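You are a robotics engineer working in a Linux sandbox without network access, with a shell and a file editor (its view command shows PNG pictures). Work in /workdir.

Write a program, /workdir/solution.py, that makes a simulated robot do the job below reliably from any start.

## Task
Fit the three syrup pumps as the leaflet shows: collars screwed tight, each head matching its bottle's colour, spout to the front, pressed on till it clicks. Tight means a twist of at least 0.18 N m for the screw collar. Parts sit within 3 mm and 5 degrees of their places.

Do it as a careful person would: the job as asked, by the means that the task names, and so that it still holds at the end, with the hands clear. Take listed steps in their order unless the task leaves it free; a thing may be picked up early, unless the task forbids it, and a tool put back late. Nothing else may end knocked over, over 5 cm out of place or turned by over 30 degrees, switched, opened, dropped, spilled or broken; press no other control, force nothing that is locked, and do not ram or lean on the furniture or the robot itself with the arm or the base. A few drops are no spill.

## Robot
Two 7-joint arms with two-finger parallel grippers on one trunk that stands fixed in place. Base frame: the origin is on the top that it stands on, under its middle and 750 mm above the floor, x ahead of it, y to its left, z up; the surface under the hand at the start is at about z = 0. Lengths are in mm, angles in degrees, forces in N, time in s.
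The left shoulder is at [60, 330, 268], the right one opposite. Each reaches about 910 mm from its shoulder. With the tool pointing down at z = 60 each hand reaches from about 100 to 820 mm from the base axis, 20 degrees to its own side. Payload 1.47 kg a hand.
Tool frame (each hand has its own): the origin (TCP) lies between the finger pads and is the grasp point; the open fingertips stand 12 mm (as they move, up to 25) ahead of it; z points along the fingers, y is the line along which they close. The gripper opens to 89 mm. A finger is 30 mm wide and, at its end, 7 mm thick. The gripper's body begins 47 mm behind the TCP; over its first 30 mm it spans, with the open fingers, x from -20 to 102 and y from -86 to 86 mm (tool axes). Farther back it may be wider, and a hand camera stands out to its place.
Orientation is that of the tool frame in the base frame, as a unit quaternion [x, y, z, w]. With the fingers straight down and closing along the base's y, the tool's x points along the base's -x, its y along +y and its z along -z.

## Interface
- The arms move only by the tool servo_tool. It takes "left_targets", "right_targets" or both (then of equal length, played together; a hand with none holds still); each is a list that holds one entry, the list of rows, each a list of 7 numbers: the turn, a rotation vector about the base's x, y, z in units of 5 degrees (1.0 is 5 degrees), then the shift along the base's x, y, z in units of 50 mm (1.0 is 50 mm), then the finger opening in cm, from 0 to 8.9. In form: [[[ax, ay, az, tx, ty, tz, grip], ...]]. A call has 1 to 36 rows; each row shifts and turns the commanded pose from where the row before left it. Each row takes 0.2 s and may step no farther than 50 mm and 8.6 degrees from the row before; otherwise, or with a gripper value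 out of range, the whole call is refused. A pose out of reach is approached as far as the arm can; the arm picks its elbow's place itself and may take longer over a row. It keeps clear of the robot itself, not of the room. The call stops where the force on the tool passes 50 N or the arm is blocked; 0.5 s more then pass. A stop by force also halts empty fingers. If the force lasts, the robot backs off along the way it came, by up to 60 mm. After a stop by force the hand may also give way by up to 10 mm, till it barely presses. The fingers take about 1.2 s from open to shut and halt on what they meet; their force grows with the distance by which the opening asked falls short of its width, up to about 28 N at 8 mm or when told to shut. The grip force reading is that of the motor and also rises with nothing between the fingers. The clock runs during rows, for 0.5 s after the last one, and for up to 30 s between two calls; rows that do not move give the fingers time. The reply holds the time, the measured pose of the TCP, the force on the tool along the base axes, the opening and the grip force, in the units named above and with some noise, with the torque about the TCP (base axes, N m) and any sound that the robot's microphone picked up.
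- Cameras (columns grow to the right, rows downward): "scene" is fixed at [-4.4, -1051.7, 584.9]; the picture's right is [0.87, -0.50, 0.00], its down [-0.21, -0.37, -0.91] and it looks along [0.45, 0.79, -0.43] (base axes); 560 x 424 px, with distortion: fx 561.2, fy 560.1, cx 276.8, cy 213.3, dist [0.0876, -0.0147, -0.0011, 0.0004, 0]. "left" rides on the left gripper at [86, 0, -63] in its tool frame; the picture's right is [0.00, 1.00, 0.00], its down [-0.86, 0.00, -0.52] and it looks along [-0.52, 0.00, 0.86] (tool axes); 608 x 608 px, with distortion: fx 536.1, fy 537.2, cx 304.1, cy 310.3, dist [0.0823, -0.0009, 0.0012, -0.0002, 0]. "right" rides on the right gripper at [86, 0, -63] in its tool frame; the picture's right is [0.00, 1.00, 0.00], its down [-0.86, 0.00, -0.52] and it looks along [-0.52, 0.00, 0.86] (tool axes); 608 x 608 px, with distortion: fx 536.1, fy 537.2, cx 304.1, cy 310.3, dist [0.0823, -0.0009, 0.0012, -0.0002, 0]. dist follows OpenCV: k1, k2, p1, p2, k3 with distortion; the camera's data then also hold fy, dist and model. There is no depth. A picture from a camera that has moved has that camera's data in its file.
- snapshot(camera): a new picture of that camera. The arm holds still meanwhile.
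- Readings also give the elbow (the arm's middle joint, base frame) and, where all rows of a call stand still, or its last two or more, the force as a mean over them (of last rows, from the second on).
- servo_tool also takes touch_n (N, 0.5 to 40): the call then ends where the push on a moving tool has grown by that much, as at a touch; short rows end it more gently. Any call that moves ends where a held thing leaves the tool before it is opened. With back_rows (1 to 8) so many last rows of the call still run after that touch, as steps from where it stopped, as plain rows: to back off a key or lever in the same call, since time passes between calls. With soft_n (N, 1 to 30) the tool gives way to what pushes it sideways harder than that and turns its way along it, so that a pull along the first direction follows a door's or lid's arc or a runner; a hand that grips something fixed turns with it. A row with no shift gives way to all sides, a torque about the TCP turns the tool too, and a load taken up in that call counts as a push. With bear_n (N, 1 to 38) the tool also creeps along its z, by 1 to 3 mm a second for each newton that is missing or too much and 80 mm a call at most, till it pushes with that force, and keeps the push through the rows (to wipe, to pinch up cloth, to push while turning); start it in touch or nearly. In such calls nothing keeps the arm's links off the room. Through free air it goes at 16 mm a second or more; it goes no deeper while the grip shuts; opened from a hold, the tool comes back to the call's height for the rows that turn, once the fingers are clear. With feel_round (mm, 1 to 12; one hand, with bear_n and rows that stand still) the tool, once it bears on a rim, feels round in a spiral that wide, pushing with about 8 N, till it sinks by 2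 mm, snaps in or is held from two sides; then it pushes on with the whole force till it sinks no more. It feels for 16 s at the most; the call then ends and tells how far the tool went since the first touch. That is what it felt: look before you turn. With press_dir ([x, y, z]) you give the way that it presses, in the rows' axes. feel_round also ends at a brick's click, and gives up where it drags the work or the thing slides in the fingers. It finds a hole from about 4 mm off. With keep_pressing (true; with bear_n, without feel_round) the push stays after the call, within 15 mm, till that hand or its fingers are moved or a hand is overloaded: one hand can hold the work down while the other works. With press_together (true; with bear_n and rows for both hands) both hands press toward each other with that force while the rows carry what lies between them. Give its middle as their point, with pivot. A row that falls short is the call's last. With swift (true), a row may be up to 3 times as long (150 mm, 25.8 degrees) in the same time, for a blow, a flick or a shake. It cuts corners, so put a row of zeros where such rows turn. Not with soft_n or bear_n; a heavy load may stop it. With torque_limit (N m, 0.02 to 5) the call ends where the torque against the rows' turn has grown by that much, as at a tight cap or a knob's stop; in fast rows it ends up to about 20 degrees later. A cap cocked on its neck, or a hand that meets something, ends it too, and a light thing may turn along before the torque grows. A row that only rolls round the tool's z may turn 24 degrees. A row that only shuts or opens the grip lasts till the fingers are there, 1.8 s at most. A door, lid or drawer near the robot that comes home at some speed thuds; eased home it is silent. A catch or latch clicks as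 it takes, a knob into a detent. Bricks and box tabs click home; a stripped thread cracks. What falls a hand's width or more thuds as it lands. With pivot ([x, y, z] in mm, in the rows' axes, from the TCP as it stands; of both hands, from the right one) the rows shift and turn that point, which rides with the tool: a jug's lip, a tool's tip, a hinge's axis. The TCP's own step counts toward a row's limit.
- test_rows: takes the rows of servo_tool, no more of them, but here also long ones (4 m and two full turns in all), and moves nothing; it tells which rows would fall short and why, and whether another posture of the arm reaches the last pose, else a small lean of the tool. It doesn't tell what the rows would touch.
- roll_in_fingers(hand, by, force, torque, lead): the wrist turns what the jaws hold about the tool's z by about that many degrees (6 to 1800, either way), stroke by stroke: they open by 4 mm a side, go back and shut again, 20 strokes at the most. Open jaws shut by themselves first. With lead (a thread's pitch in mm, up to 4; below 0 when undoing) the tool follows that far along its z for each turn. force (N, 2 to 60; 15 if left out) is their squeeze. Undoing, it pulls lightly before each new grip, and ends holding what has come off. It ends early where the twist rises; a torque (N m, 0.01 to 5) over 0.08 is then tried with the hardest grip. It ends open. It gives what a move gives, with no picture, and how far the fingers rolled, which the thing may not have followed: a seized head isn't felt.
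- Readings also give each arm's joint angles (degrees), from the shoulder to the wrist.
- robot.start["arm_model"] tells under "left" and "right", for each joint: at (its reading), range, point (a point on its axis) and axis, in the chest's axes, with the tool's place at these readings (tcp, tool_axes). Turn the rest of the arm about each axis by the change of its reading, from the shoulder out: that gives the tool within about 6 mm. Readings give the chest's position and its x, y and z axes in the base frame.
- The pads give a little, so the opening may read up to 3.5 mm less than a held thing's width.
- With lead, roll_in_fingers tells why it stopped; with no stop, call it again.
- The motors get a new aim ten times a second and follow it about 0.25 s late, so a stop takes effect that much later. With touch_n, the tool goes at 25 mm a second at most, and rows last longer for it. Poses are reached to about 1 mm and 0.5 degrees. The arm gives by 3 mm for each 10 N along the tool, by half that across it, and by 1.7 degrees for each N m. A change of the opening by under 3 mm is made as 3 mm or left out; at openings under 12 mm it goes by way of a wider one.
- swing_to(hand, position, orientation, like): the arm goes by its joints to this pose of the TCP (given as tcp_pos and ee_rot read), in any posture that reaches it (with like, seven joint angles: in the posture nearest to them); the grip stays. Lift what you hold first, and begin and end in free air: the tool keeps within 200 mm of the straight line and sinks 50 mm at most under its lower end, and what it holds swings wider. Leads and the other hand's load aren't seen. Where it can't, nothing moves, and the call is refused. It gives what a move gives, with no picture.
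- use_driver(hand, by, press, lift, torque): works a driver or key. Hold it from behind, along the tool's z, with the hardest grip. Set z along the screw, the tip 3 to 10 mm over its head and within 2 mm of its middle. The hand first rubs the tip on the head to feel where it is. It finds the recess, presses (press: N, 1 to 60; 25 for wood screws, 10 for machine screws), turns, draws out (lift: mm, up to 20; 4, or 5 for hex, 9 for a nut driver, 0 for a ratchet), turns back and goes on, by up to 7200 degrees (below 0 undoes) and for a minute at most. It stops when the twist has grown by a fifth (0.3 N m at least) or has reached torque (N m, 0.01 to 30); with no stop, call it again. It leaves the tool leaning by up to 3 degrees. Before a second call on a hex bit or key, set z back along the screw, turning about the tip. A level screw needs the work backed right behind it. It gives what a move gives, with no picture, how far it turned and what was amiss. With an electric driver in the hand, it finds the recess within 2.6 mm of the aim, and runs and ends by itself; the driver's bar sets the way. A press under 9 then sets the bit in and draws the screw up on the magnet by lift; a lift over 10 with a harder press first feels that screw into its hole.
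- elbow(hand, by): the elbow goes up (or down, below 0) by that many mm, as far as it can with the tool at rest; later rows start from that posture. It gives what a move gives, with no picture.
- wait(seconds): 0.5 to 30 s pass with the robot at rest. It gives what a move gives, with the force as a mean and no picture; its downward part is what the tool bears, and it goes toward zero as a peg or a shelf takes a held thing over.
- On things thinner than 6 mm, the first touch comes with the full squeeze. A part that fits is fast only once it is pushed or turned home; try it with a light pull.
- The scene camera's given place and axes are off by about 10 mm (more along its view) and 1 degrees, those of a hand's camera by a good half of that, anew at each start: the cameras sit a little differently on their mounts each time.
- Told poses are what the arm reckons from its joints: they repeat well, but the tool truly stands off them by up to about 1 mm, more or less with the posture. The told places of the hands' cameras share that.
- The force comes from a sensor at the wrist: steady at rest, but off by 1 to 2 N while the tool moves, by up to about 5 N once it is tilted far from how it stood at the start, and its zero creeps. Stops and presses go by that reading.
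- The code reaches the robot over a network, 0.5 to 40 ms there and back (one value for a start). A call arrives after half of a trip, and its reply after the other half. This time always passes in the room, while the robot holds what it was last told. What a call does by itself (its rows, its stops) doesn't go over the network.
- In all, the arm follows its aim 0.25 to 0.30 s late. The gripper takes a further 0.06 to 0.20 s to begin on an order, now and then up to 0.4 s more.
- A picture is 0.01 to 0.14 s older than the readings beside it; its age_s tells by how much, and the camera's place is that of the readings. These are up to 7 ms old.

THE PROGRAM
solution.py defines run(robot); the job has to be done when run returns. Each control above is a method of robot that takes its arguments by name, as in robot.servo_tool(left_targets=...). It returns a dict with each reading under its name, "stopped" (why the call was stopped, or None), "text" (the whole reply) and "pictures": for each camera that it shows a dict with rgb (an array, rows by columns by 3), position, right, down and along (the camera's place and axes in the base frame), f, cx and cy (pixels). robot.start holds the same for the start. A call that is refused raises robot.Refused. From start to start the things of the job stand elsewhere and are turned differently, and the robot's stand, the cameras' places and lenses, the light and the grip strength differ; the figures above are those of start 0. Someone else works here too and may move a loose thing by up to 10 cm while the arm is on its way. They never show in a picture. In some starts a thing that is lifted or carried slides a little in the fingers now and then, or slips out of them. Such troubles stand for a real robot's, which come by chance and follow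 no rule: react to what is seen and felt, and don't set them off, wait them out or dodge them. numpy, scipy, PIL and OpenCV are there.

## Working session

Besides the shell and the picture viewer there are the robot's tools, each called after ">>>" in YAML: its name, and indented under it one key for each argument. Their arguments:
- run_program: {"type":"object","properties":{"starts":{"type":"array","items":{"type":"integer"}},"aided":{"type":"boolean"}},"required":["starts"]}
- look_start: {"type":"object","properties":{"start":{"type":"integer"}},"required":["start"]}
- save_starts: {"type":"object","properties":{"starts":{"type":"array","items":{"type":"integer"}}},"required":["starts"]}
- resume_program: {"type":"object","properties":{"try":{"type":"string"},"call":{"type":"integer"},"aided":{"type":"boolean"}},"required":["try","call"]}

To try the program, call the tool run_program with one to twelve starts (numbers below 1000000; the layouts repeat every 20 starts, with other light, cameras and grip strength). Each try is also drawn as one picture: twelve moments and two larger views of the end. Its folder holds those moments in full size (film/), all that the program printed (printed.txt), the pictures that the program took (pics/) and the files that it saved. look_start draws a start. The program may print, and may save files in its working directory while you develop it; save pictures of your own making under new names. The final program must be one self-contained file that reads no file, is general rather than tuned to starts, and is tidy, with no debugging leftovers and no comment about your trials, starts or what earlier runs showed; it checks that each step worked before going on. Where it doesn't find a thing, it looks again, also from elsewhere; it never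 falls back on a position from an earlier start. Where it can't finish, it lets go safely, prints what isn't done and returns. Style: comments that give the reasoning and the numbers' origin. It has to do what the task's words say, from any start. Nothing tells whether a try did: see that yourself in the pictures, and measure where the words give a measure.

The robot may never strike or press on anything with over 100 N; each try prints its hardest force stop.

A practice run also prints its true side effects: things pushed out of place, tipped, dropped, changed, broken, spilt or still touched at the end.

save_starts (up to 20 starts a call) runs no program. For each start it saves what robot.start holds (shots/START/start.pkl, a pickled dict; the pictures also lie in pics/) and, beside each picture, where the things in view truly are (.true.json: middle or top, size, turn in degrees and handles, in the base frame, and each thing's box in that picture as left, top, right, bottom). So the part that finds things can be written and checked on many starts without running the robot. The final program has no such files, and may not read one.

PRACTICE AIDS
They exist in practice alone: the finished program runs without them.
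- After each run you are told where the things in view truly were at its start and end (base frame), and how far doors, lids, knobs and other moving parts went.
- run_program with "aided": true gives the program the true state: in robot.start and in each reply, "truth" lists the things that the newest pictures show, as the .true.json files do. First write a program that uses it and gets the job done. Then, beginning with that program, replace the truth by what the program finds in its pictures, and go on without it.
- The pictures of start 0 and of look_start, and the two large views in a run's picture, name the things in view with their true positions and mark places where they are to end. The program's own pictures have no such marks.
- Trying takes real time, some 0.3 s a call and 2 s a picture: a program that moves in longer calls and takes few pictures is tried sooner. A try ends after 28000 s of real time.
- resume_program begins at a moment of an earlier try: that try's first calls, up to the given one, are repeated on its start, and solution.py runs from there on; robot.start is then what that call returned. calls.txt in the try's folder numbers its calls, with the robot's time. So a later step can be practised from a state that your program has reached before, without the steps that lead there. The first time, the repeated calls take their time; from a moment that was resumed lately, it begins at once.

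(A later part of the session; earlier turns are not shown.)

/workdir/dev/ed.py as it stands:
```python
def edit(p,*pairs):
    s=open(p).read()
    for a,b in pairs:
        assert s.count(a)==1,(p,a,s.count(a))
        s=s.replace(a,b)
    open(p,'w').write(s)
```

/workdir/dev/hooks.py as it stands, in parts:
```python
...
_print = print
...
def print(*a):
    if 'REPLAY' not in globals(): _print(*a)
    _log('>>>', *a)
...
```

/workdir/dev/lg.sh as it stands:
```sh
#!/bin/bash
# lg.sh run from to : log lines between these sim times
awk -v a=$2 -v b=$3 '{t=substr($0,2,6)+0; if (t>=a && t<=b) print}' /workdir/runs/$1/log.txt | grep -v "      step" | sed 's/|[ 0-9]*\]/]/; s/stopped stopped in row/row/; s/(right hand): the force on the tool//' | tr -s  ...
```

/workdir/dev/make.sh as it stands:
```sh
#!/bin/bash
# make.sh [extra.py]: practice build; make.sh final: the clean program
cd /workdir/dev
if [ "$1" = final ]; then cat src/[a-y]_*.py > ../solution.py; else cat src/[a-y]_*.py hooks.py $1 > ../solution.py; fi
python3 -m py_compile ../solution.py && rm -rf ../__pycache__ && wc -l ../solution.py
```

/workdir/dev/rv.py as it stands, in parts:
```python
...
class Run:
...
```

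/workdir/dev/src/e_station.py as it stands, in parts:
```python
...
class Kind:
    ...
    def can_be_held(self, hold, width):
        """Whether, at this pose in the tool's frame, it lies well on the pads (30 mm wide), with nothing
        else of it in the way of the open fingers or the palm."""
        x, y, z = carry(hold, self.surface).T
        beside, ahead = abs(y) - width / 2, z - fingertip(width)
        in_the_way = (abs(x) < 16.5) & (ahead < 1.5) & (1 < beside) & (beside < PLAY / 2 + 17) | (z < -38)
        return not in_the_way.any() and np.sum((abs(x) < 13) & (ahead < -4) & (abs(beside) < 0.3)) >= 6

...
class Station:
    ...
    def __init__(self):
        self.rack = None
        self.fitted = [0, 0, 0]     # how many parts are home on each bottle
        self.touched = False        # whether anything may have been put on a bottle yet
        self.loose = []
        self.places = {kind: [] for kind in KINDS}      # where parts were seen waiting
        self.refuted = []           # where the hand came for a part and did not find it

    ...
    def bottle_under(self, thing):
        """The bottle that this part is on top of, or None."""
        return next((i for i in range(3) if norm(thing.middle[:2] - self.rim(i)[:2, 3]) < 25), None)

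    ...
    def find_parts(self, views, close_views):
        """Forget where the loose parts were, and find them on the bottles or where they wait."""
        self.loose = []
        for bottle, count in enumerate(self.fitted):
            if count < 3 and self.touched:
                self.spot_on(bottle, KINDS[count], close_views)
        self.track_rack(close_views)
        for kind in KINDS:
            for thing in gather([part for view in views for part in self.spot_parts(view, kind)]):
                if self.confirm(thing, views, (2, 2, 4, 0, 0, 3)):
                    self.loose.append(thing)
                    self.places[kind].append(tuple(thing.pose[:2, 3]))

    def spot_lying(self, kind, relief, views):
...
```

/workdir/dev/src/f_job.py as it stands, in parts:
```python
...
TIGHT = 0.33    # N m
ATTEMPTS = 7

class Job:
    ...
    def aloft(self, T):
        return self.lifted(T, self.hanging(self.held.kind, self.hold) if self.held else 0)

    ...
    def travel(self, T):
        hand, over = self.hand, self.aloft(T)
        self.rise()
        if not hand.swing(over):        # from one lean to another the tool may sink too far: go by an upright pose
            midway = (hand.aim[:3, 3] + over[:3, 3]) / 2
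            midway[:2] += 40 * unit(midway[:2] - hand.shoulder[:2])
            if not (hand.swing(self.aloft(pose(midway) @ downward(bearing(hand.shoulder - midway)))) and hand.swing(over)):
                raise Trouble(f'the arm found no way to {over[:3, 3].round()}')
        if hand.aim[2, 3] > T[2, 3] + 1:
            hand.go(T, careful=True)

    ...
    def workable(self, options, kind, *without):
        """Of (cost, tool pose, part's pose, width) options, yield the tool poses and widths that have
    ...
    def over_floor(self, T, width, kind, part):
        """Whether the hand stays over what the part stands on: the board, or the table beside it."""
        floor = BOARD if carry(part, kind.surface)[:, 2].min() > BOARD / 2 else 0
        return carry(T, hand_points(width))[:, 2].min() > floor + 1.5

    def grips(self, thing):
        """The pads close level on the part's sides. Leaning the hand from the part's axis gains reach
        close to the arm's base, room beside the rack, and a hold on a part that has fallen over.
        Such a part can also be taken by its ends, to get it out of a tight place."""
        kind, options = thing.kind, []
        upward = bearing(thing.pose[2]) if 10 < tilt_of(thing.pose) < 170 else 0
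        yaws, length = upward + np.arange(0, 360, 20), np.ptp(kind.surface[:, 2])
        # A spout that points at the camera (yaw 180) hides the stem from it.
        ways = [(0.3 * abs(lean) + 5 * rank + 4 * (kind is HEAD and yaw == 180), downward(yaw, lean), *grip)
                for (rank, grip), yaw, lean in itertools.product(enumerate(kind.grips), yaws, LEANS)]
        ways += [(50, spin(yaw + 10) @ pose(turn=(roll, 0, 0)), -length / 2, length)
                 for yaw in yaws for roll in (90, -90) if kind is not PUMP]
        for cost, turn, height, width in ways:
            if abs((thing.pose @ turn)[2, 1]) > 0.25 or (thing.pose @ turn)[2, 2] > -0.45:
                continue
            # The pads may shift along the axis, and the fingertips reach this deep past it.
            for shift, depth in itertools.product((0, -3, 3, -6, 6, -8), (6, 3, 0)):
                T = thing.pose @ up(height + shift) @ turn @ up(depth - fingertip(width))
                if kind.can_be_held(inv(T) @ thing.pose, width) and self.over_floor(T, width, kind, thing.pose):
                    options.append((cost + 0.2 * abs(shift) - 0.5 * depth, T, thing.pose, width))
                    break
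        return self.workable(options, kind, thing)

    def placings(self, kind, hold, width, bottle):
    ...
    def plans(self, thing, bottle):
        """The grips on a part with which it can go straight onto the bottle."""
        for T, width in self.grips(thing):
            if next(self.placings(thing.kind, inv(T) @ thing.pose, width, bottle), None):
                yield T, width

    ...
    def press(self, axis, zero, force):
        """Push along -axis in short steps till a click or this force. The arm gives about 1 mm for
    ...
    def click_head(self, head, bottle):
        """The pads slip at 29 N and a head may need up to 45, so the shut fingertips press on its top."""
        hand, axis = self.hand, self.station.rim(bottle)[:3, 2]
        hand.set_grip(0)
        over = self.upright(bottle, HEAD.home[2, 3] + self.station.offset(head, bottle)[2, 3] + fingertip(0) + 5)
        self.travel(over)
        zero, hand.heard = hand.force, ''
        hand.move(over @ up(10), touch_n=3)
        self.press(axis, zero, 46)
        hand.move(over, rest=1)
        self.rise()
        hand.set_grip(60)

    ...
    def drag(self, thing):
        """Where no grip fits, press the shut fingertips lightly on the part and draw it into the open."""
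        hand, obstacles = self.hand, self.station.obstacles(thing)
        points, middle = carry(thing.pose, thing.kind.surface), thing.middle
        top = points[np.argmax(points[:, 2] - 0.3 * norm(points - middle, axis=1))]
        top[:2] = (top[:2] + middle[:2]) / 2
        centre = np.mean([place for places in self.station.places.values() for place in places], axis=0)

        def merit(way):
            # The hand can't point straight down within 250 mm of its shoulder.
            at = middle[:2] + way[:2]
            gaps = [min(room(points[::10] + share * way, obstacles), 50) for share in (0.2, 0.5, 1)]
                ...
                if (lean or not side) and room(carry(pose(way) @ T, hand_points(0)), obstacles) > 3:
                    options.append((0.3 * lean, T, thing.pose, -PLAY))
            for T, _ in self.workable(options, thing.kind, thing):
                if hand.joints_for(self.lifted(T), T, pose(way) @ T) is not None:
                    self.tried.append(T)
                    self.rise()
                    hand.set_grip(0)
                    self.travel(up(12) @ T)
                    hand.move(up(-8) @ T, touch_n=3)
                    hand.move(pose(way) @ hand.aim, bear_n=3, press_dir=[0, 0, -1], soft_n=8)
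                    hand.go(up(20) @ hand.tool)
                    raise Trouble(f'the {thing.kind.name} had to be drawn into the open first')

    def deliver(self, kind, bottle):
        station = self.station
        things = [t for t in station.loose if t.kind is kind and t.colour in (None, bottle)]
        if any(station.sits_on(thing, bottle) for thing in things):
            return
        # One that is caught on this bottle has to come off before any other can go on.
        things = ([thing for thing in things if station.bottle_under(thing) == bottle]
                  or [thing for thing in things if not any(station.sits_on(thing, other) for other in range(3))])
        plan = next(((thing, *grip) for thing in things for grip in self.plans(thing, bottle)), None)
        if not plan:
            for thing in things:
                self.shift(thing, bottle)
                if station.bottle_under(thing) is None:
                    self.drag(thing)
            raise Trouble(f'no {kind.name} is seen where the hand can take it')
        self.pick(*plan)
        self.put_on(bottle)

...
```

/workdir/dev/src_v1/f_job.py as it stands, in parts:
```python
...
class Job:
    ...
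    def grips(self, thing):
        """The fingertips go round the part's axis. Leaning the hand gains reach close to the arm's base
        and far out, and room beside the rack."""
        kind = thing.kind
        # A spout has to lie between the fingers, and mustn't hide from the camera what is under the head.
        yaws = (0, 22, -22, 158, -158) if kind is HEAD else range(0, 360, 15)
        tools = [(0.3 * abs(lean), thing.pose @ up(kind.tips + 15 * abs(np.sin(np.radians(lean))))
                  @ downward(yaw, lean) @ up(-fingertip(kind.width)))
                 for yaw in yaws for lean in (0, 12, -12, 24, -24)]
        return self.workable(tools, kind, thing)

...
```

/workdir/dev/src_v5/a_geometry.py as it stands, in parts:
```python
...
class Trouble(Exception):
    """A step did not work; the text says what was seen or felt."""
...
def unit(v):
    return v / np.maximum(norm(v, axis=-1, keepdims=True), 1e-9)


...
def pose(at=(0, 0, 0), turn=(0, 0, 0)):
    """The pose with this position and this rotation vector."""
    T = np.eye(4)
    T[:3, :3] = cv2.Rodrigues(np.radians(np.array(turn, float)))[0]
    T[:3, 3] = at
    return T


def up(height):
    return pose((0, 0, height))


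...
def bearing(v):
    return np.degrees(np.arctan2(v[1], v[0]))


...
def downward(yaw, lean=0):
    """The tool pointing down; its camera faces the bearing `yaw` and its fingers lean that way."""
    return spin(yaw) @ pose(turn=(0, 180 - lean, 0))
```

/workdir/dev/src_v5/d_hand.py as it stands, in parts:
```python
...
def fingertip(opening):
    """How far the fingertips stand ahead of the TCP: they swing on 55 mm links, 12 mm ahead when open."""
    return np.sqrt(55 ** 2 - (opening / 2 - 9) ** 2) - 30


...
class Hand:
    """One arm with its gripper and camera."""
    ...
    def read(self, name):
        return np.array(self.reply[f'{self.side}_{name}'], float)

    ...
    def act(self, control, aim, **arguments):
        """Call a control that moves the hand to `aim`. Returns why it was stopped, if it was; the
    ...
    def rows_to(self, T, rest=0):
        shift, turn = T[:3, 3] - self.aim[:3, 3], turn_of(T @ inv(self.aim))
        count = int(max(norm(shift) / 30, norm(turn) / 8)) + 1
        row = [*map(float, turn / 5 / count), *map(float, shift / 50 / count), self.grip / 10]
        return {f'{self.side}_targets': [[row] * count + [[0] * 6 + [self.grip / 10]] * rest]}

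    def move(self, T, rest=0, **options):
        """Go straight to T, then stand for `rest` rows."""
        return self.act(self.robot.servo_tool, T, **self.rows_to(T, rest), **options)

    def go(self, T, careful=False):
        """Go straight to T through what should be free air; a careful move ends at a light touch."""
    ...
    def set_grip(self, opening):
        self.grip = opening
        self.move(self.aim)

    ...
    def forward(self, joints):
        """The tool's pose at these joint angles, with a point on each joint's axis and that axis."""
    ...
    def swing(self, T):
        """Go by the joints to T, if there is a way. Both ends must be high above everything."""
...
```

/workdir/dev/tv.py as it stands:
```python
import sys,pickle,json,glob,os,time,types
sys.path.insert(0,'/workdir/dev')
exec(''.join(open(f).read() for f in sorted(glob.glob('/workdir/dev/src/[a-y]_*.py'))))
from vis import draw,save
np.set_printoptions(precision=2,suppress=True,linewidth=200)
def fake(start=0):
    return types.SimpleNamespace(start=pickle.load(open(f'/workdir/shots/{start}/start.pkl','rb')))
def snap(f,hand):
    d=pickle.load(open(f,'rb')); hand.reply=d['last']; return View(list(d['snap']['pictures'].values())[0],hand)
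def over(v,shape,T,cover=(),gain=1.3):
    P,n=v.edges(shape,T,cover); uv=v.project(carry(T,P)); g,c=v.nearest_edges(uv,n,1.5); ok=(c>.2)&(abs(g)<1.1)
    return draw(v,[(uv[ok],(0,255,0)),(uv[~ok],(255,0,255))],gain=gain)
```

```bash
cd /workdir/dev; ./lg.sh 025_start118 824 1220 200 | grep -v -E "pic |locate\[(spot|confirm)" | head -70; ./lg.sh 025_start47 3048 3110 200 | grep -v -E "locate\[(spot|confirm)"; ./lg.sh 023_start47 2475 2535 200 | grep -v -E "locate\[(spot|confirm)"
```

```text
[ 824.1] DROP collar [ 265.6 -200.1 260. ]
[ 826.0] call 391 servo_tool heard thud stopped None [266.8, -200.0, 279.8] [0.0, 0.2, 0.2] w 44.8 
[ 828.1] >>> Green bottle: TEST the part slipped out of the fingers.
[ 863.4] locate[track_rack] moved [-0.22 -0.08 -0.29] [ 0.1 -0.17 0.08] support 0.73
[ 863.4] SURVEY rack [ 366.64 -204.05 143.1 ] [ 0.07 -0.6 -91.14] fitted [2, 2, 1]
[ 863.4] collar None [ 302.73 -202.34 29.6 ] tilt 0.0 yaw 0.0 s 0.66 n 2
[ 863.4] head 1 [ 222.99 -426.76 33.47] tilt 0.0 yaw 142.8 s 0.77 n 2
[ 863.4] head 2 [ 407.79 -430.3 33.57] tilt 0.0 yaw -122.3 s 0.71 n 2
[ 863.4] head 0 [ 330.1 -457.13 35.46] tilt 0.0 yaw 131.6 s 0.77 n 1
[ 902.2] call 421 servo_tool heard None row 1 changed [285.7, -195.5, 55.3] [-0.3, 0.6, 0.3] w 0.0 
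[ 904.5] >>> Green bottle: the collar had to be drawn into the open first.
[ 938.3] locate[track_rack] moved [-0.42 0.06 -0.29] [ 0.19 -0.02 -0.02] support 0.72
[ 938.3] SURVEY rack [ 366.74 -203.94 143.2 ] [ 0.07 -0.56 -91.15] fitted [2, 2, 1]
[ 938.3] collar None [ 302.8 -202.31 29.89] tilt 0.0 yaw 0.0 s 0.64 n 2
[ 938.3] head 1 [ 223.11 -426.67 33.63] tilt 0.0 yaw 142.7 s 0.76 n 2
[ 938.3] head 2 [ 407.85 -430.23 33.68] tilt 0.0 yaw -122.3 s 0.70 n 2
[ 938.3] head 0 [ 329.99 -457.31 34.78] tilt 0.0 yaw 131.5 s 0.78 n 1
[ 938.3] >>> Green bottle: no collar is seen where the hand can take it.
[1000.6] locate[track_rack] moved [-0.28 -0.08 -1.12] [ 0.2 -0.03 0. ] support 0.72
[1000.6] SURVEY rack [ 366.63 -204.07 143.14] [ 0.07 -0.61 -91.13] fitted [2, 2, 1]
[1000.6] collar None [ 302.74 -202.39 30.07] tilt 0.0 yaw 0.0 s 0.64 n 2
[1000.6] head 1 [ 223.4 -426.49 34.04] tilt 0.0 yaw 142.8 s 0.77 n 2
[1000.6] head 2 [ 407.75 -429.99 33.85] tilt 0.0 yaw -122.1 s 0.70 n 2
[1000.6] head 0 [ 330.07 -457.08 35.03] tilt 0.0 yaw 131.5 s 0.78 n 1
[1000.6] >>> Green bottle: no collar is seen where the hand can take it.
[1061.2] locate[track_rack] moved [-0.15 0.21 -0.18] [ 0.11 -0.17 0.1 ] support 0.73
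[1061.2] SURVEY rack [ 366.71 -204.23 143.04] [ 0.09 -0.64 -91.15] fitted [2, 2, 1]
[1061.2] collar None [ 302.75 -202.46 29.65] tilt 0.0 yaw 0.0 s 0.66 n 2
[1061.2] head 1 [ 222.88 -427.12 33.33] tilt 0.0 yaw 142.8 s 0.76 n 2
[1061.2] head 2 [ 407.71 -430.36 33.76] tilt 0.0 yaw -122.4 s 0.69 n 2
[1061.2] head 0 [ 329.93 -457.35 35.5 ] tilt 0.0 yaw 131.6 s 0.78 n 1
[1061.2] >>> Green bottle: no collar is seen where the hand can take it.
[1120.8] locate[track_rack] moved [-0.11 0.07 -0.23] [ 0.16 -0.14 0.12] support 0.73
[1120.8] SURVEY rack [ 366.69 -204.2 143.17] [ 0.05 -0.6 -91.16] fitted [2, 2, 1]
[1120.8] collar None [ 302.77 -202.52 30.13] tilt 0.0 yaw 0.0 s 0.67 n 2
[1120.8] head 1 [ 222.9 -427. 33.51] tilt 0.0 yaw 142.8 s 0.76 n 2
[1120.8] head 2 [ 407.67 -430.12 34.16] tilt 0.0 yaw -122.3 s 0.67 n 1
[1120.8] head 0 [ 329.62 -457.33 35.04] tilt 0.0 yaw 131.5 s 0.76 n 1
[1120.8] >>> Green bottle: no collar is seen where the hand can take it.
[1177.0] locate[track_rack] moved [-0.05 0.2 -0.28] [ 0.24 -0.08 0.12] support 0.71
[1177.0] SURVEY rack [ 366.72 -204.17 143.25] [ 0.13 -0.65 -91.12] fitted [2, 2, 1]
[1177.0] collar None [ 302.72 -202.37 30.18] tilt 0.0 yaw 0.0 s 0.65 n 2
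[1177.0] head 1 [ 223.27 -426.79 33.94] tilt 0.0 yaw 142.8 s 0.78 n 2
[1177.0] head 2 [ 407.71 -430.09 33.93] tilt 0.0 yaw -122.2 s 0.71 n 2
[1177.0] head 0 [ 329.88 -457.14 35.39] tilt 0.0 yaw 131.6 s 0.77 n 1
[1213.2] call 542 servo_tool heard None row 1 changed [289.3, -195.6, 56.5] [-0.2, 0.5, 0.9] w 0.0 
[1215.5] >>> Green bottle: the collar had to be drawn into the open first.
[3048.2] pic 323 (call 1482)
[3048.2] locate[track_rack] moved [ 0.01 0.01 -0.01] [ 0.05 -0.01 -0. ] support 0.71
[3048.2] SURVEY rack [ 386.81 -130.47 142.69] [ 0.21 0.28 80.71] fitted [3, 2, 3]
[3048.2] head 1 [ 280.73 -411.53 14.88] tilt 79.1 yaw -153.1 s 0.82 n 0
[3048.2] TRUE pump head [269.0, -430.0, 9.0] -113.0 80
[3092.7] pic 324 (call 1488)
[3092.7] locate[take] moved [ 0.16 -0. 0.18] [ 1.25 -0.55 0.95] support 0.77
[3096.5] pic 325 (call 1491)
[3096.5] locate[take] moved [-0.15 0.41 0.29] [ 0.4 0.06 -0.06] support 0.72
[3102.7] pic 326 (call 1497)
[3102.7] locate[check_hold] moved [-0.21 -0.07 -0.51] [0.07 0.67 1.11] support 0.68
[3102.7] PICKED head 1 [ 280.46 -411.22 15.36] tilt 80.6 yaw -153.4 s 0.82 n 0 w 21.1 tool z [-0.01 -0.02 -1. ] [ -22.5 -29.3 -1.6 169.3 -2.9 40. -140.5]
[3108.3] call 1500 swing_to heard thud stopped stopped (right hand): the held thing left the tool; the comm [321.1, -388.5, 256.1] [0.8, -0.4, 0.3] w 0.0 
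[3108.3] >>> Yellow bottle: the part slipped out of the fingers.
[3109.4] >>> Not done on the yellow bottle: head.
[3109.4] END
[2475.2] pic 251 (call 1157)
[2475.2] locate[track_rack] moved [ 0. 0.01 -0.04] [ 0.03 0.01 -0. ] support 0.71
[2475.2] SURVEY rack [ 386.56 -131.18 143.2 ] [ 0.65 0.43 80.92] fitted [3, 2, 2]
[2475.2] head 2 [ 427.45 -322.35 34.25] tilt 0.0 yaw -94.7 s 0.78 n 4
[2475.2] head 1 [229.68 -41.12 24.15] tilt 76.4 yaw 84.3 s 0.88 n 0
[2475.2] TRUE pump head [219.0, -22.0, 17.0] 126.0 80
[2517.9] pic 252 (call 1163)
[2517.9] locate[take] moved [ 0.43 -1.26 0.23] [ 3.82 1.46 -0.43] support 0.86
[2521.7] pic 253 (call 1166)
[2521.7] locate[take] moved [-0.07 0.36 0.27] [ 0.11 0.07 -0.18] support 0.8
[2527.0] call 1171 servo_tool heard None row 3 (right hand): the held thing left the tool; [204.5, -40.1, 96.6] [0.5, -1.2, 0.8] w 0.0 
[2531.9] >>> Yellow bottle: the part slipped out of the fingers.
```

```bash
cd /workdir/dev; cat > t30.py <<'E'
exec(open('/workdir/dev/rv.py').read())
for name in sys.argv[1:]:
    R=Run(name); last=None
    for n,kw,rep in R.log[1:]:
        if n=='swing_to' and isinstance(rep,str):
            T=pose(kw['position'],Rotation.from_quat(kw['orientation']).as_rotvec(degrees=True))
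            _,pts,_=R.hand.forward(kw['like'])
            print(name,'from',np.round(last['right_joint angles']),np.round(last['right_tcp_pos']),'to',np.round(kw['like']),T[:3,3].round(),'z',T[:3,2],'x',T[:3,0],'wrist',pts[5].round(),'elbow',pts[3].round())
        elif isinstance(rep,dict) and 'right_tcp_pos' in rep: last=rep
print(R.hand.model['range'])
E
python3 t30.py 025_start71 023_start50 023_start47
```

```text
025_start71 from [ 56. -20.   3. 127.   7.  81.  37.] [210. -20. 282.] to [ 81.  -6.   0. 136. -66. 100. 133.] [336. -77. 306.] z [ 0.83 -0.52 -0.2 ] x [ 0.18 -0.1   0.98] wrist [111.   0. 408.] elbow [  63. -310.  565.]
025_start71 from [ 51. -16.   2. 123.   0.  74.  -0.] [298. -16. 294.] to [ 81.  -6.   0. 136. -66. 100. 133.] [336. -77. 306.] z [ 0.83 -0.52 -0.2 ] x [ 0.18 -0.1   0.98] wrist [111.   0. 408.] elbow [  63. -310.  565.]
025_start71 from [ 56. -20.   3. 126.   8.  81.  37.] [211. -20. 282.] to [ 73.  16.   0. 107. -51. 118. 137.] [343. -70. 307.] z [ 0.45 -0.87 -0.2 ] x [ 0.11 -0.16  0.98] wrist [191. 111. 411.] elbow [  97. -204.  535.]
025_start71 from [ 52. -16.   0. 122.   0.  73.   0.] [301. -13. 295.] to [ 73.  16.   0. 107. -51. 118. 137.] [343. -70. 307.] z [ 0.45 -0.87 -0.2 ] x [ 0.11 -0.16  0.98] wrist [191. 111. 411.] elbow [  97. -204.  535.]
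025_start71 from [ 66. -46.   3. 146.  -8.  77.  67.] [187. -95. 284.] to [   2.  -11.    0.  146.   98.   83. -134.] [440. -84. 325.] z [0.15 0.99 0.  ] x [ 0.02 -0.01  1.  ] wrist [ 351. -321.  378.] elbow [  54. -330.  566.]
023_start50 from [ 58. -41.   2. 142.   2.  80.  54.] [188. -93. 281.] to [ 79. -32.   0. 160. -84.  81. 127.] [341. -98. 309.] z [ 0.98 -0.13 -0.17] x [ 0.17 -0.02  0.98] wrist [ 100. -127.  397.] elbow [  38. -440.  544.]
023_start50 from [ 48. -25.   1. 130.   0.  75.  -0.] [291. -65. 295.] to [ 79. -32.   0. 160. -84.  81. 127.] [341. -98. 309.] z [ 0.98 -0.13 -0.17] x [ 0.17 -0.02  0.98] wrist [ 100. -127.  397.] elbow [  38. -440.  544.]
023_start50 from [ 58. -42.   3. 143.   2.  79.  54.] [186. -94. 281.] to [ 78. -34.   0. 161. -86.  80. 126.] [342. -99. 309.] z [ 0.98 -0.11 -0.17] x [ 0.17 -0.02  0.99] wrist [ 101. -134.  395.] elbow [  35. -447.  541.]
023_start50 from [ 47. -25.   1. 130.   1.  75.  -0.] [290. -66. 295.] to [ 78. -34.   0. 161. -86.  80. 126.] [342. -99. 309.] z [ 0.98 -0.11 -0.17] x [ 0.17 -0.02  0.99] wrist [ 101. -134.  395.] elbow [  35. -447.  541.]
023_start50 from [  47.  -28.    2.  133.   13.   91. -139.] [192. -92. 285.] to [ 68. -30.   0. 136. -19.  90. 130.] [ 231. -120.  285.] z [ 0.2  -0.35 -0.91] x [ 0.46 -0.79  0.41] wrist [ 154. -101.  531.] elbow [  21. -426.  547.]
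023_start47 from [ 55. -24.   2. 130.   9.  81.  53.] [211. -40. 283.] to [ 71. -17.   0. 144. -67.  87. 128.] [ 370. -121.  292.] z [ 0.81 -0.48 -0.35] x [ 0.3  -0.18  0.94] wrist [154. -62. 422.] elbow [  47. -365.  563.]
023_start47 from [ 46. -19.   1. 126.   0.  73.  -0.] [318. -51. 288.] to [ 71. -17.   0. 144. -67.  87. 128.] [ 370. -121.  292.] z [ 0.81 -0.48 -0.35] x [ 0.3  -0.18  0.94] wrist [154. -62. 422.] elbow [  47. -365.  563.]
023_start47 from [ 55. -25.   1. 131.   9.  81.  52.] [208. -42. 284.] to [ 70. -18.   0. 145. -68.  85. 127.] [ 371. -122.  291.] z [ 0.82 -0.46 -0.35] x [ 0.31 -0.17  0.94] wrist [154. -68. 421.] elbow [  45. -371.  563.]
023_start47 from [ 46. -20.   1. 127.   0.  72.  -0.] [317. -53. 287.] to [ 70. -18.   0. 145. -68.  85. 127.] [ 371. -122.  291.] z [ 0.82 -0.46 -0.35] x [ 0.31 -0.17  0.94] wrist [154. -68. 421.] elbow [  45. -371.  563.]
[[-175.0, 175.0], [-116.0, 118.0], [-175.0, 175.0], [-3.0, 181.0], [-175.0, 175.0], [-95.0, 178.0], [-175.0, 175.0]]
```

```bash
cd /workdir/dev; cat > t30.py <<'E'
exec(open('/workdir/dev/rv.py').read())
for name in sys.argv[1:]:
    R=Run(name); last=None
    for n,kw,rep in R.log[1:]:
        if n=='swing_to' and kw['hand']=='right' and last:
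            a,b=np.array(last['right_joint angles']),np.array(kw['like'])
            P=np.array([R.hand.forward(a+(b-a)*u)[0][:3,3] for u in np.linspace(0,1,21)])
            d=unit(P[-1]-P[0]); off=norm((P-P[0])-np.outer((P-P[0])@d,d),axis=1).max(); sink=min(P[0,2],P[-1,2])-P[:,2].min()
            if isinstance(rep,str) or sink>35 or off>150 or abs(b[4])>40: print(name,'REFUSED' if isinstance(rep,str) else 'ok     ',a.round(),b.round(),f'off {off:.0f} sink {sink:.0f}', '' if isinstance(rep,str) else np.round(rep['right_joint angles']))
        if isinstance(rep,dict) and 'right_tcp_pos' in rep: last=rep
E
python3 t30.py 025_start71 023_start50 023_start47 025_start42 025_start56
```

```text
025_start71 ok      [ 73. -30.   0. 138. -28. 100. -45.] [ 94. -47.   0. 158. -52.  65.  95.] off 24 sink 3 [ 93. -48.   0. 158. -52.  64.  95.]
025_start71 REFUSED [ 56. -20.   3. 127.   7.  81.  37.] [ 81.  -6.   0. 136. -66. 100. 133.] off 69 sink 36 
025_start71 REFUSED [ 51. -16.   2. 123.   0.  74.  -0.] [ 81.  -6.   0. 136. -66. 100. 133.] off 62 sink 42 
025_start71 REFUSED [ 56. -20.   3. 126.   8.  81.  37.] [ 73.  16.   0. 107. -51. 118. 137.] off 51 sink 27 
025_start71 REFUSED [ 52. -16.   0. 122.   0.  73.   0.] [ 73.  16.   0. 107. -51. 118. 137.] off 51 sink 37 
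025_start71 ok      [ 34. -48.   3. 145.   8.  91.  35.] [   8.  -46.    0.  168.   94.   63. -119.] off 84 sink 11 [   8.  -46.   -0.  168.   94.   63. -119.]
025_start71 ok      [ 12. -14.  -0. 113.  -0.  61.   1.] [ -79.  -49.    0.  155.   40.  104. -126.] off 75 sink 0 [ -74.  -49.   -4.  155.   39.  102. -124.]
025_start71 ok      [ -66.  -54.   -0.  159.   45.   98. -116.] [ 94. -51.   0. 154. -36.  82. -79.] off 65 sink 61 [ 92. -51.   2. 154. -35.  82. -80.]
025_start71 REFUSED [ 66. -46.   3. 146.  -8.  77.  67.] [   2.  -11.    0.  146.   98.   83. -134.] off 74 sink 35 
025_start71 ok      [ 44. -18.  -0. 122.  -0.  75.   0.] [   2.  -11.    0.  146.   98.   83. -134.] off 31 sink 39 [   3.  -11.   -1.  146.   97.   83. -135.]
023_start50 ok      [ -75.  -47.   -1.  155.   43.   98. -121.] [ 94. -51.   0. 154. -36.  82. -79.] off 59 sink 59 [ 92. -51.   2. 154. -35.  82. -80.]
023_start50 REFUSED [ 58. -41.   2. 142.   2.  80.  54.] [ 79. -32.   0. 160. -84.  81. 127.] off 71 sink 29 
023_start50 REFUSED [ 48. -25.   1. 130.   0.  75.  -0.] [ 79. -32.   0. 160. -84.  81. 127.] off 66 sink 34 
023_start50 REFUSED [ 58. -42.   3. 143.   2.  79.  54.] [ 78. -34.   0. 161. -86.  80. 126.] off 72 sink 28 
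023_start50 REFUSED [ 47. -25.   1. 130.   1.  75.  -0.] [ 78. -34.   0. 161. -86.  80. 126.] off 66 sink 34 
023_start50 REFUSED [  47.  -28.    2.  133.   13.   91. -139.] [ 68. -30.   0. 136. -19.  90. 130.] off 13 sink 9 
023_start50 ok      [ 66. -32.   0. 137. -17.  88. -53.] [   1.  -21.    0.  143.   60.   81. -122.] off 40 sink 40 [   2.  -21.   -0.  143.   60.   81. -122.]
023_start47 ok      [ -13.  -10.   -4.  104.    9.   97. -139.] [ 60. -34.   0. 148. -82.  50. -75.] off 65 sink 25 [ 58. -34.   2. 148. -82.  49. -76.]
023_start47 ok      [ 13. -15.   0. 117.  -1.  58.   2.] [-59. -60.   0. 164.  56.  74. -79.] off 26 sink 0 [-61. -60.   1. 164.  57.  75. -80.]
023_start47 ok      [ 13. -15.   0. 117.  -1.  58.   1.] [ 37. -58.   0. 164.  53.  72. -96.] off 28 sink 0 [ 37. -58.   0. 164.  53.  72. -96.]
023_start47 ok      [ 46. -53.   6. 162.  60.  62. -92.] [ 88. -37.   0. 146. -38.  73. -80.] off 77 sink 53 [ 86. -37.   2. 146. -37.  72. -81.]
023_start47 REFUSED [ 55. -24.   2. 130.   9.  81.  53.] [ 71. -17.   0. 144. -67.  87. 128.] off 57 sink 37 
023_start47 REFUSED [ 46. -19.   1. 126.   0.  73.  -0.] [ 71. -17.   0. 144. -67.  87. 128.] off 49 sink 36 
023_start47 REFUSED [ 55. -25.   1. 131.   9.  81.  52.] [ 70. -18.   0. 145. -68.  85. 127.] off 58 sink 38 
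023_start47 REFUSED [ 46. -20.   1. 127.   0.  72.  -0.] [ 70. -18.   0. 145. -68.  85. 127.] off 49 sink 35 
025_start42 ok      [  43.   -4.    1.  112.    0.   72. -120.] [103.   6.   0. 115. -57.  85. 122.] off 28 sink 27 [100.   6.   4. 115. -58.  85. 122.]
025_start42 ok      [58.  8.  4. 96.  7. 94. 22.] [ 70.  -2.   0. 130. -85.  61. 123.] off 61 sink 26 [ 64.  -2.   6. 130. -85.  61. 123.]
025_start42 ok      [ 58.   4.   4. 102.   7.  95.  20.] [ 73.   3.   0. 119. -58.  87. 125.] off 40 sink 28 [ 69.   3.   4. 119. -58.  87. 125.]
025_start56 ok      [ 16. -48.   2. 146.  20.  91.  65.] [ -10.   -6.    0.  126.   43.  102. -135.] off 16 sink 0 [  -7.   -6.   -2.  126.   43.  102. -135.]
```

```bash
cd /workdir/dev; cat > x_probe.py <<'E'

def _run(robot):
    job = Job(robot); R, L = job.hand, job.idle
    L.swing(pose((250, 545, 400)) @ downward(180))
    def sw(j, dz=0, like=True):
        T = up(dz) @ R.forward(j)[0]
        try:
            R.act(robot.swing_to, T, hand='right', position=T[:3, 3].tolist(), orientation=Rotation.from_matrix(T[:3, :3]).as_quat().tolist(), **({'like': list(map(float, j))} if like else {}))
            return 'ok ' + str(R.read('joint angles').round())
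        except Refusal as e: return 'REFUSED'
    R.set_grip(39)
    for a, b in (([51,-16,2,123,0,74,0],[81,-6,0,136,-66,100,133]), ([52,-16,0,122,0,73,0],[73,16,0,107,-51,118,137]), ([48,-25,1,130,0,75,0],[79,-32,0,160,-84,81,127]),
                 ([47,-28,2,133,13,91,-139],[68,-30,0,136,-19,90,130]), ([46,-19,1,126,0,73,0],[71,-17,0,144,-67,87,128])):
        _print('case', a, b)
        def home():
            for _ in range(2):
                if sw(a) != 'REFUSED': return
                sw([30,-10,0,120,0,80,0], 60)
            _print('   no home')
        for dz in (0, 40, 100):
            home(); _print('  dz', dz, sw(b, dz))
        home(); _print('  no like', sw(b, 0, False))
        home(); sw(a, 100); _print('  both high', sw(b, 100))
        home(); _print('  via j7', sw(a[:6] + b[6:]), sw(b))
        home(); T = R.forward(b)[0]
        _print('  rows', robot.test_rows(**R.rows_to(T))['text'][:200])
E
./make.sh x_probe.py
```

```text
1544 ../solution.py
```

>>> run_program:
  starts: [71]
  aided: true

```text
start 71: the program ran to its end; ended at 250 s after 83 calls; force stops 0; side effects: none; picture: runs/026_start71/film.png
truly, at the start (base frame, mm): syrup rack middle [439.0, -66.0, 74.0], turned -167.0 degrees; syrup pump middle [319.0, 130.0, 92.0], turned -90.0 degrees; syrup pump middle [389.0, 130.0, 92.0], turned -90.0 degrees; screw collar middle [224.0, -20.0, 18.0], turned -90.0 degrees; pump head middle [299.0, -331.0, 21.0], turned -70.0 degrees; screw collar middle [224.0, -100.0, 18.0], turned -90.0 degrees; pump head middle [209.0, -314.0, 21.0], turned -125.0 degrees; screw collar middle [223.0, -180.0, 18.0], turned -90.0 degrees; pump head middle [399.0, -342.0, 21.0], turned -30.0 degrees; pump holder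 middle [319.0, 130.0, 36.0], turned -90.0 degrees; leaflet middle [578.0, -420.0, 133.0], turned -90.0 degrees; short blue board middle [299.0, -100.0, 4.0], turned -90.0 degrees
truly, at the end (base frame, mm): syrup rack middle [439.0, -66.0, 74.0], turned -167.0 degrees; syrup pump middle [319.0, 130.0, 92.0], turned -90.0 degrees; syrup pump middle [389.0, 130.0, 92.0], turned -90.0 degrees; screw collar middle [224.0, -20.0, 18.0], turned -90.0 degrees; pump head middle [299.0, -331.0, 21.0], turned -70.0 degrees; screw collar middle [224.0, -100.0, 18.0], turned -90.0 degrees; pump head middle [209.0, -314.0, 21.0], turned -125.0 degrees; screw collar middle [223.0, -180.0, 18.0], turned -90.0 degrees; pump head middle [399.0, -342.0, 21.0], turned -30.0 degrees; short blue board middle [299.0, -100.0, 4.0], turned -90.0 degrees; pump holder middle [319.0, 130.0, 36.0], turned -90.0 degrees
case [51, -16, 2, 123, 0, 74, 0] [81, -6, 0, 136, -66, 100, 133]
  dz 0 ok [ 74.  -6.   7. 136. -66. 100. 133.]
  dz 40 ok [ 76. -10.   6. 134. -66. 102. 127.]
  dz 100 ok [ 76. -14.   5. 129. -68. 106. 119.]
  no like ok [ -9. -51.  77. 141. -34.  63. 107.]
  both high ok [ 77. -14.   5. 129. -68. 106. 119.]
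  via j7 ok [ 46. -16.   6. 123.   1.  74. 132.] ok [ 75.  -6.   6. 136. -66. 100. 133.]
  rows every row is in reach
case [52, -16, 0, 122, 0, 73, 0] [73, 16, 0, 107, -51, 118, 137]
  dz 0 ok [ 72.  16.   1. 107. -51. 118. 137.]
  dz 40 ok [ 72.  14.   2. 104. -53. 122. 133.]
  dz 100 ok [ 67.  11.   8.  99. -58. 128. 126.]
  no like ok [ 75.  16.  -2. 107. -51. 117. 137.]
  both high ok [ 64.  11.  12.  99. -58. 128. 126.]
  via j7 ok [ 48. -16.   3. 122.   1.  73. 136.] ok [ 71.  16.   2. 107. -51. 118. 138.]
  rows every row is in reach
case [48, -25, 1, 130, 0, 75, 0] [79, -32, 0, 160, -84, 81, 127]
  dz 0 ok [ 76. -32.   3. 160. -83.  79. 127.]
  dz 40 ok [ 76. -37.   3. 157. -82.  80. 120.]
  dz 100 ok [ 76. -41.   3. 152. -80.  81. 109.]
  no like ok [  5. -75.  64. 167. -24.  24.  89.]
  both high ok [ 75. -41.   3. 152. -80.  81. 109.]
  via j7 ok [ 48. -25.   1. 130.   0.  75. 127.] ok [ 76. -32.   3. 160. -83.  80. 127.]
  rows every row is in reach
case [47, -28, 2, 133, 13, 91, -139] [68, -30, 0, 136, -19, 90, 130]
  dz 0 ok [ 68. -30.  -0. 136. -19.  90. 130.]
  dz 40 ok [ 63. -30.   4. 130. -18.  96. 126.]
  dz 100 ok [ 63. -29.   4. 119. -18. 104. 124.]
  no like ok [-26. -82.  53. 134.  33. 101.  65.]
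  both high ok [ 63. -29.   4. 119. -18. 104. 123.]
  via j7 ok [ 47. -28.   2. 133.  13.  91. 130.] ok [ 69. -30.  -0. 136. -19.  90. 130.]
  rows every row is in reach
case [46, -19, 1, 126, 0, 73, 0] [71, -17, 0, 144, -67, 87, 128]
  dz 0 ok [ 67. -17.   4. 144. -66.  86. 128.]
  dz 40 ok [ 68. -21.   4. 141. -66.  89. 122.]
  dz 100 ok [ 78. -24.  -4. 135. -67.  96. 115.]
  no like ok [ -8. -54.  66. 149. -28.  50.  99.]
  both high ok [ 78. -24.  -4. 135. -68.  96. 115.]
  via j7 ok [ 43. -19.   4. 126.   1.  73. 127.] ok [ 67. -17.   3. 144. -66.  86. 127.]
  rows every row is in reach
```

```bash
cd /workdir/dev; ./lg.sh 025_start71 1060 1080 200; grep -n -i -B3 -A3 -E "107[0-9]\.[0-9] s| 107[0-9]\." ../runs/025_start71/calls.txt | head -40 | cut -c1-200
```

```text
[1063.1] pic 100 (call 507)
[1063.1] locate[take] moved [-0.82 0.29 -0.81] [-0. 1.57 0. ] support 0.89
[1066.9] pic 101 (call 510)
[1066.9] locate[take] moved [ 1.08 -0.04 0.83] [ 0.03 -0.49 0. ] support 0.65
[1072.9] pic 102 (call 516)
[1072.9] locate[check_hold] moved [-0.67 -0.36 -0.62] [-0.01 0.84 0. ] support 0.65
[1072.9] PICKED collar None [216.99 -17.98 26.99] tilt 90.1 yaw 22.2 s 0.80 n 0 w 37.6 tool z [-0.16 -0.06 -0.99] [ 55.2 -6.9 5.5 145.7 9.3 49.1 33.9]
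[1075.5] REFUSED swing_to it found no way there; nothing moved
[1077.9] REFUSED swing_to it found no way there; nothing moved
[1077.9] >>> Green bottle: the arm found no way to [336. -77. 306.].
512-512 1068.5 s servo_tool
513-513 1069.6 s servo_tool
514-514 1069.6 s test_rows
515:515 1072.9 s servo_tool
516:516 1073.0 s snapshot
517:517 1073.4 s test_rows
518:518 1075.5 s servo_tool
519:519 1077.0 s swing_to
520:520 1077.9 s servo_tool
521:521 1079.4 s swing_to
522-522 1080.3 s servo_tool
523-523 1090.8 s servo_tool
524-524 1091.9 s servo_tool
```

```bash
cd /workdir/dev; cat > x_probe.py <<'E'

def _run(robot):
    _print([k for k in robot.start], list(robot.start.get('pictures') or {}))
    def rd(r): return np.round(r['right_joint angles']), r['right_tcp_pos']
    st = pickle.loads(bytes.fromhex(_START))
    st.update({k: v for k, v in robot.start.items() if k not in ('pictures',)})
    robot.start = st
    R = Hand(robot, 'right'); R.grip = 0
    def sw(j, dz=0, like=True):
        T = up(dz) @ R.forward(j)[0]
        try:
            R.act(robot.swing_to, T, hand='right', position=T[:3, 3].tolist(), orientation=Rotation.from_matrix(T[:3, :3]).as_quat().tolist(), **({'like': list(map(float, j))} if like else {}))
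            return 'ok ' + str(R.read('joint angles').round()) + str(R.opening)
        except Refusal as e: return 'REFUSED'
    a = list(R.read('joint angles')); A = R.tool
    for b in ([81,-6,0,136,-66,100,133], [73,16,0,107,-51,118,137], [79,-32,0,160,-84,81,127]):
        _print('case', a, b)
        def home():
            if norm(R.read('joint angles') - a) < 8: return
            R.go(up(100) @ R.aim)
            if sw(a, 100) == 'REFUSED': _print('   no home')
            R.go(A)
        for dz in (0, 40, 100):
            home(); _print('  dz', dz, sw(b, dz))
        home(); R.go(up(80) @ R.aim); _print('  both high', sw(b, 80))
        home(); T = R.forward(b)[0]
        _print('  rows', robot.test_rows(**R.rows_to(T))['text'][:200])
E
python3 - <<'E'
import pickle
st=pickle.load(open('/workdir/shots/11/start.pkl','rb'))
import numpy as np
small={k:v for k,v in st.items() if k in('arm_model','chest position')}
small['pictures']={'right':{k:(list(map(float,v)) if k in('position','right','down','along') else None) for k,v in st['pictures']['right'].items()}}
open('x_probe.py','a').write(f"\n_START = '{pickle.dumps(small).hex()}'\n")
E
./make.sh x_probe.py
```

```text
1547 ../solution.py
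```

>>> resume_program:
  try: "025_start71"
  call: 518
  aided: true

```text
start 71: the program ran to its end; ended at 1115 s after 46 calls; force stops 0; side effects: pump collar2 is still touched; picture: runs/027_start71/film.png
truly, at the start (base frame, mm): syrup rack middle [439.0, -66.0, 74.0], turned -167.0 degrees; syrup pump middle [319.0, 130.0, 92.0], turned -90.0 degrees; syrup pump middle [389.0, 130.0, 92.0], turned -90.0 degrees; screw collar middle [224.0, -20.0, 18.0], turned -90.0 degrees; pump head middle [299.0, -331.0, 21.0], turned -70.0 degrees; screw collar middle [224.0, -100.0, 18.0], turned -90.0 degrees; pump head middle [209.0, -314.0, 21.0], turned -125.0 degrees; screw collar middle [223.0, -180.0, 18.0], turned -90.0 degrees; pump head middle [399.0, -342.0, 21.0], turned -30.0 degrees; pump holder middle [319.0, 130.0, 36.0], turned -90.0 degrees; leaflet middle [578.0, -420.0, 133.0], turned -90.0 degrees; short blue board middle [299.0, -100.0, 4.0], turned -90.0 degrees
truly, at the end (base frame, mm): syrup rack middle [440.0, -65.0, 74.0], turned -167.0 degrees; syrup pump middle [348.0, -86.0, 105.0], turned -92.0 degrees; syrup pump middle [441.0, -65.0, 103.0], turned -168.0 degrees; syrup pump middle [532.0, -44.0, 102.0], turned -62.0 degrees; screw collar middle [534.0, -44.0, 136.0], turned -99.0 degrees; pump head middle [299.0, -331.0, 21.0], turned -70.0 degrees; screw collar middle [441.0, -65.0, 138.0], turned -83.0 degrees; pump head middle [209.0, -314.0, 21.0], turned -125.0 degrees; screw collar middle [208.0, -21.0, 264.0], turned 110.0 degrees; pump head middle [399.0, -341.0, 21.0], turned -30.0 degrees; short blue board middle [299.0, -100.0, 4.0], turned -90.0 degrees; pump holder middle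 [319.0, 130.0, 36.0], turned -90.0 degrees
['stopped', 'text', 'clock', 'left_tcp_pos', 'left_ee_rot', 'left_contact_force', 'left_mean force', 'left_moment', 'left_gripper_width', 'left_grip_force', 'left_joint angles', 'left_elbow', 'right_tcp_pos', 'right_ee_rot', 'right_contact_force', 'right_mean force', 'right_moment', 'right_gripper_width', 'right_grip_force', 'right_joint angles', 'right_elbow', "right joints allow a turn about the tool's z of", 'chest position', 'chest axes', 'truth', 'pictures', 'arm_model'] []
case [np.float64(56.1), np.float64(-19.7), np.float64(3.2), np.float64(126.7), np.float64(7.3), np.float64(80.8), np.float64(37.2)] [81, -6, 0, 136, -66, 100, 133]
  dz 0 REFUSED
  dz 40 REFUSED
  dz 100 REFUSED
  both high REFUSED
  rows every row is in reach
case [np.float64(56.1), np.float64(-19.7), np.float64(3.2), np.float64(126.7), np.float64(7.3), np.float64(80.8), np.float64(37.2)] [73, 16, 0, 107, -51, 118, 137]
  dz 0 REFUSED
  dz 40 REFUSED
  dz 100 REFUSED
  both high REFUSED
  rows every row is in reach
case [np.float64(56.1), np.float64(-19.7), np.float64(3.2), np.float64(126.7), np.float64(7.3), np.float64(80.8), np.float64(37.2)] [79, -32, 0, 160, -84, 81, 127]
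  dz 0 REFUSED
  dz 40 ok [ 76. -37.   3. 158. -82.  80. 120.]37.6
  dz 100 ok [ 75. -41.   3. 152. -80.  81. 109.]37.6
  both high ok [ 76. -40.   3. 154. -81.  81. 112.]37.6
  rows every row is in reach
```

```bash
cd /workdir/dev; python3 - <<'E'
import json
for t in json.load(open('../shots/3/pics/000_scene.true.json')): print(t if not isinstance(t,dict) else {k:t[k] for k in t if k in('name','size','centre','yaw')})
E
python3 - <<'E'
from ed import edit
edit('src/f_job.py',
("""        if not hand.swing(over):        # from one lean to another the tool may sink too far: go by an upright pose
            midway = (hand.aim[:3, 3] + over[:3, 3]) / 2
            midway[:2] += 40 * unit(midway[:2] - hand.shoulder[:2])
            if not (hand.swing(self.aloft(pose(midway) @ downward(bearing(hand.shoulder - midway)))) and hand.swing(over)):
                raise Trouble(f'the arm found no way to {over[:3, 3].round()}')
""","""        # Swings between steep leans may be refused. An upright pose with the wrist in the middle of its range
        # halves the swing; from there a straight move will do too, with extra height for the turning hand.
        if not hand.swing(over):
            midway = (hand.aim[:3, 3] + over[:3, 3]) / 2
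            midway[:2] += 40 * unit(midway[:2] - hand.shoulder[:2])
            hand.swing(up(60) @ self.aloft(pose(midway) @ downward(bearing(hand.shoulder - midway))))
            if not hand.swing(over):
                hand.go(up(60) @ over)
"""),
('''        for cost, turn, height, width in ways:
            if abs((thing.pose @ turn)[2, 1]) > 0.25 or (thing.pose @ turn)[2, 2] > -0.45:
                continue
            # The pads may shift along the axis, and the fingertips reach this deep past it.
            for shift, depth in itertools.product((0, -3, 3, -6, 6, -8), (6, 3, 0)):
                T = thing.pose @ up(height + shift) @ turn @ up(depth - fingertip(width))
                if kind.can_be_held(inv(T) @ thing.pose, width) and self.over_floor(T, width, kind, thing.pose):
                    options.append((cost + 0.2 * abs(shift) - 0.5 * depth, T, thing.pose, width))
                    break
        return self.workable(options, kind, thing)
''','''        ways = [way for way in ways if abs((thing.pose @ way[1])[2, 1]) < 0.25 and (thing.pose @ way[1])[2, 2] < -0.45]
        for asides in ((0,), (6, -6)):      # off the pads' middle only if nothing else has room
            options = []
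            for (cost, turn, height, width), aside in itertools.product(ways, asides):
                # The pads may shift along the axis, and the fingertips reach this deep past it.
                for shift, depth in itertools.product((0, -3, 3, -6, 6, -8), (6, 3, 0)):
                    T = thing.pose @ up(height + shift) @ turn @ pose((aside, 0, depth - fingertip(width)))
                    if kind.can_be_held(inv(T) @ thing.pose, width) and self.over_floor(T, width, kind, thing.pose):
                        options.append((cost + 0.2 * abs(shift) - 0.5 * depth, T, thing.pose, width))
                        break
            yield from self.workable(options, kind, thing)
'''),
("""        kind, options = thing.kind, []
        upward =""","""        kind = thing.kind
        upward ="""),
("""                    hand.move(up(-8) @ T, touch_n=3)
                    hand.move(pose(way) @ hand.aim, bear_n=3, press_dir=[0, 0, -1], soft_n=8)
""","""                    zero, hand.heard = hand.force, ''
                    hand.move(up(-8) @ T, touch_n=3)
                    self.press(np.array([0, 0, 1]), zero, 4)
                    hand.move(pose(way) @ hand.aim, touch_n=12)
"""),
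("""        plan = next(((thing, *grip) for thing in things for grip in self.plans(thing, bottle)), None)
        if not plan:
            for thing in things:
                self.shift(thing, bottle)
                if station.bottle_under(thing) is None:
                    self.drag(thing)
            raise Trouble(f'no {kind.name} is seen where the hand can take it')
""","""        # Where three grips have failed, something unknown is in the way, such as the board's edge.
        for thing in things:
            if sum(norm(T[:3, 3] - thing.middle) < 45 for T in self.tried) >= 3:
                self.drag(thing)
        plan = next(((thing, *grip) for thing in things for grip in self.plans(thing, bottle)), None)
        if not plan:
            for thing in things:
                self.shift(thing, bottle)
                self.drag(thing)
            raise Trouble(f'no {kind.name} is seen where the hand can take it')
"""),
("""        hand, obstacles = self.hand, self.station.obstacles(thing)
        points, middle""","""        if self.station.bottle_under(thing) is not None:
            return
        hand, obstacles = self.hand, self.station.obstacles(thing)
        points, middle"""),
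("ATTEMPTS = 7","ATTEMPTS = 10"))
edit('src/e_station.py',
("""                    self.places[kind].append(tuple(thing.pose[:2, 3]))
""","""                    self.places[kind] += [] if self.touched else [tuple(thing.pose[:2, 3])]
"""),
("# where parts were seen waiting","# where the parts waited at first"))
E
```

```text
time_s
things
```

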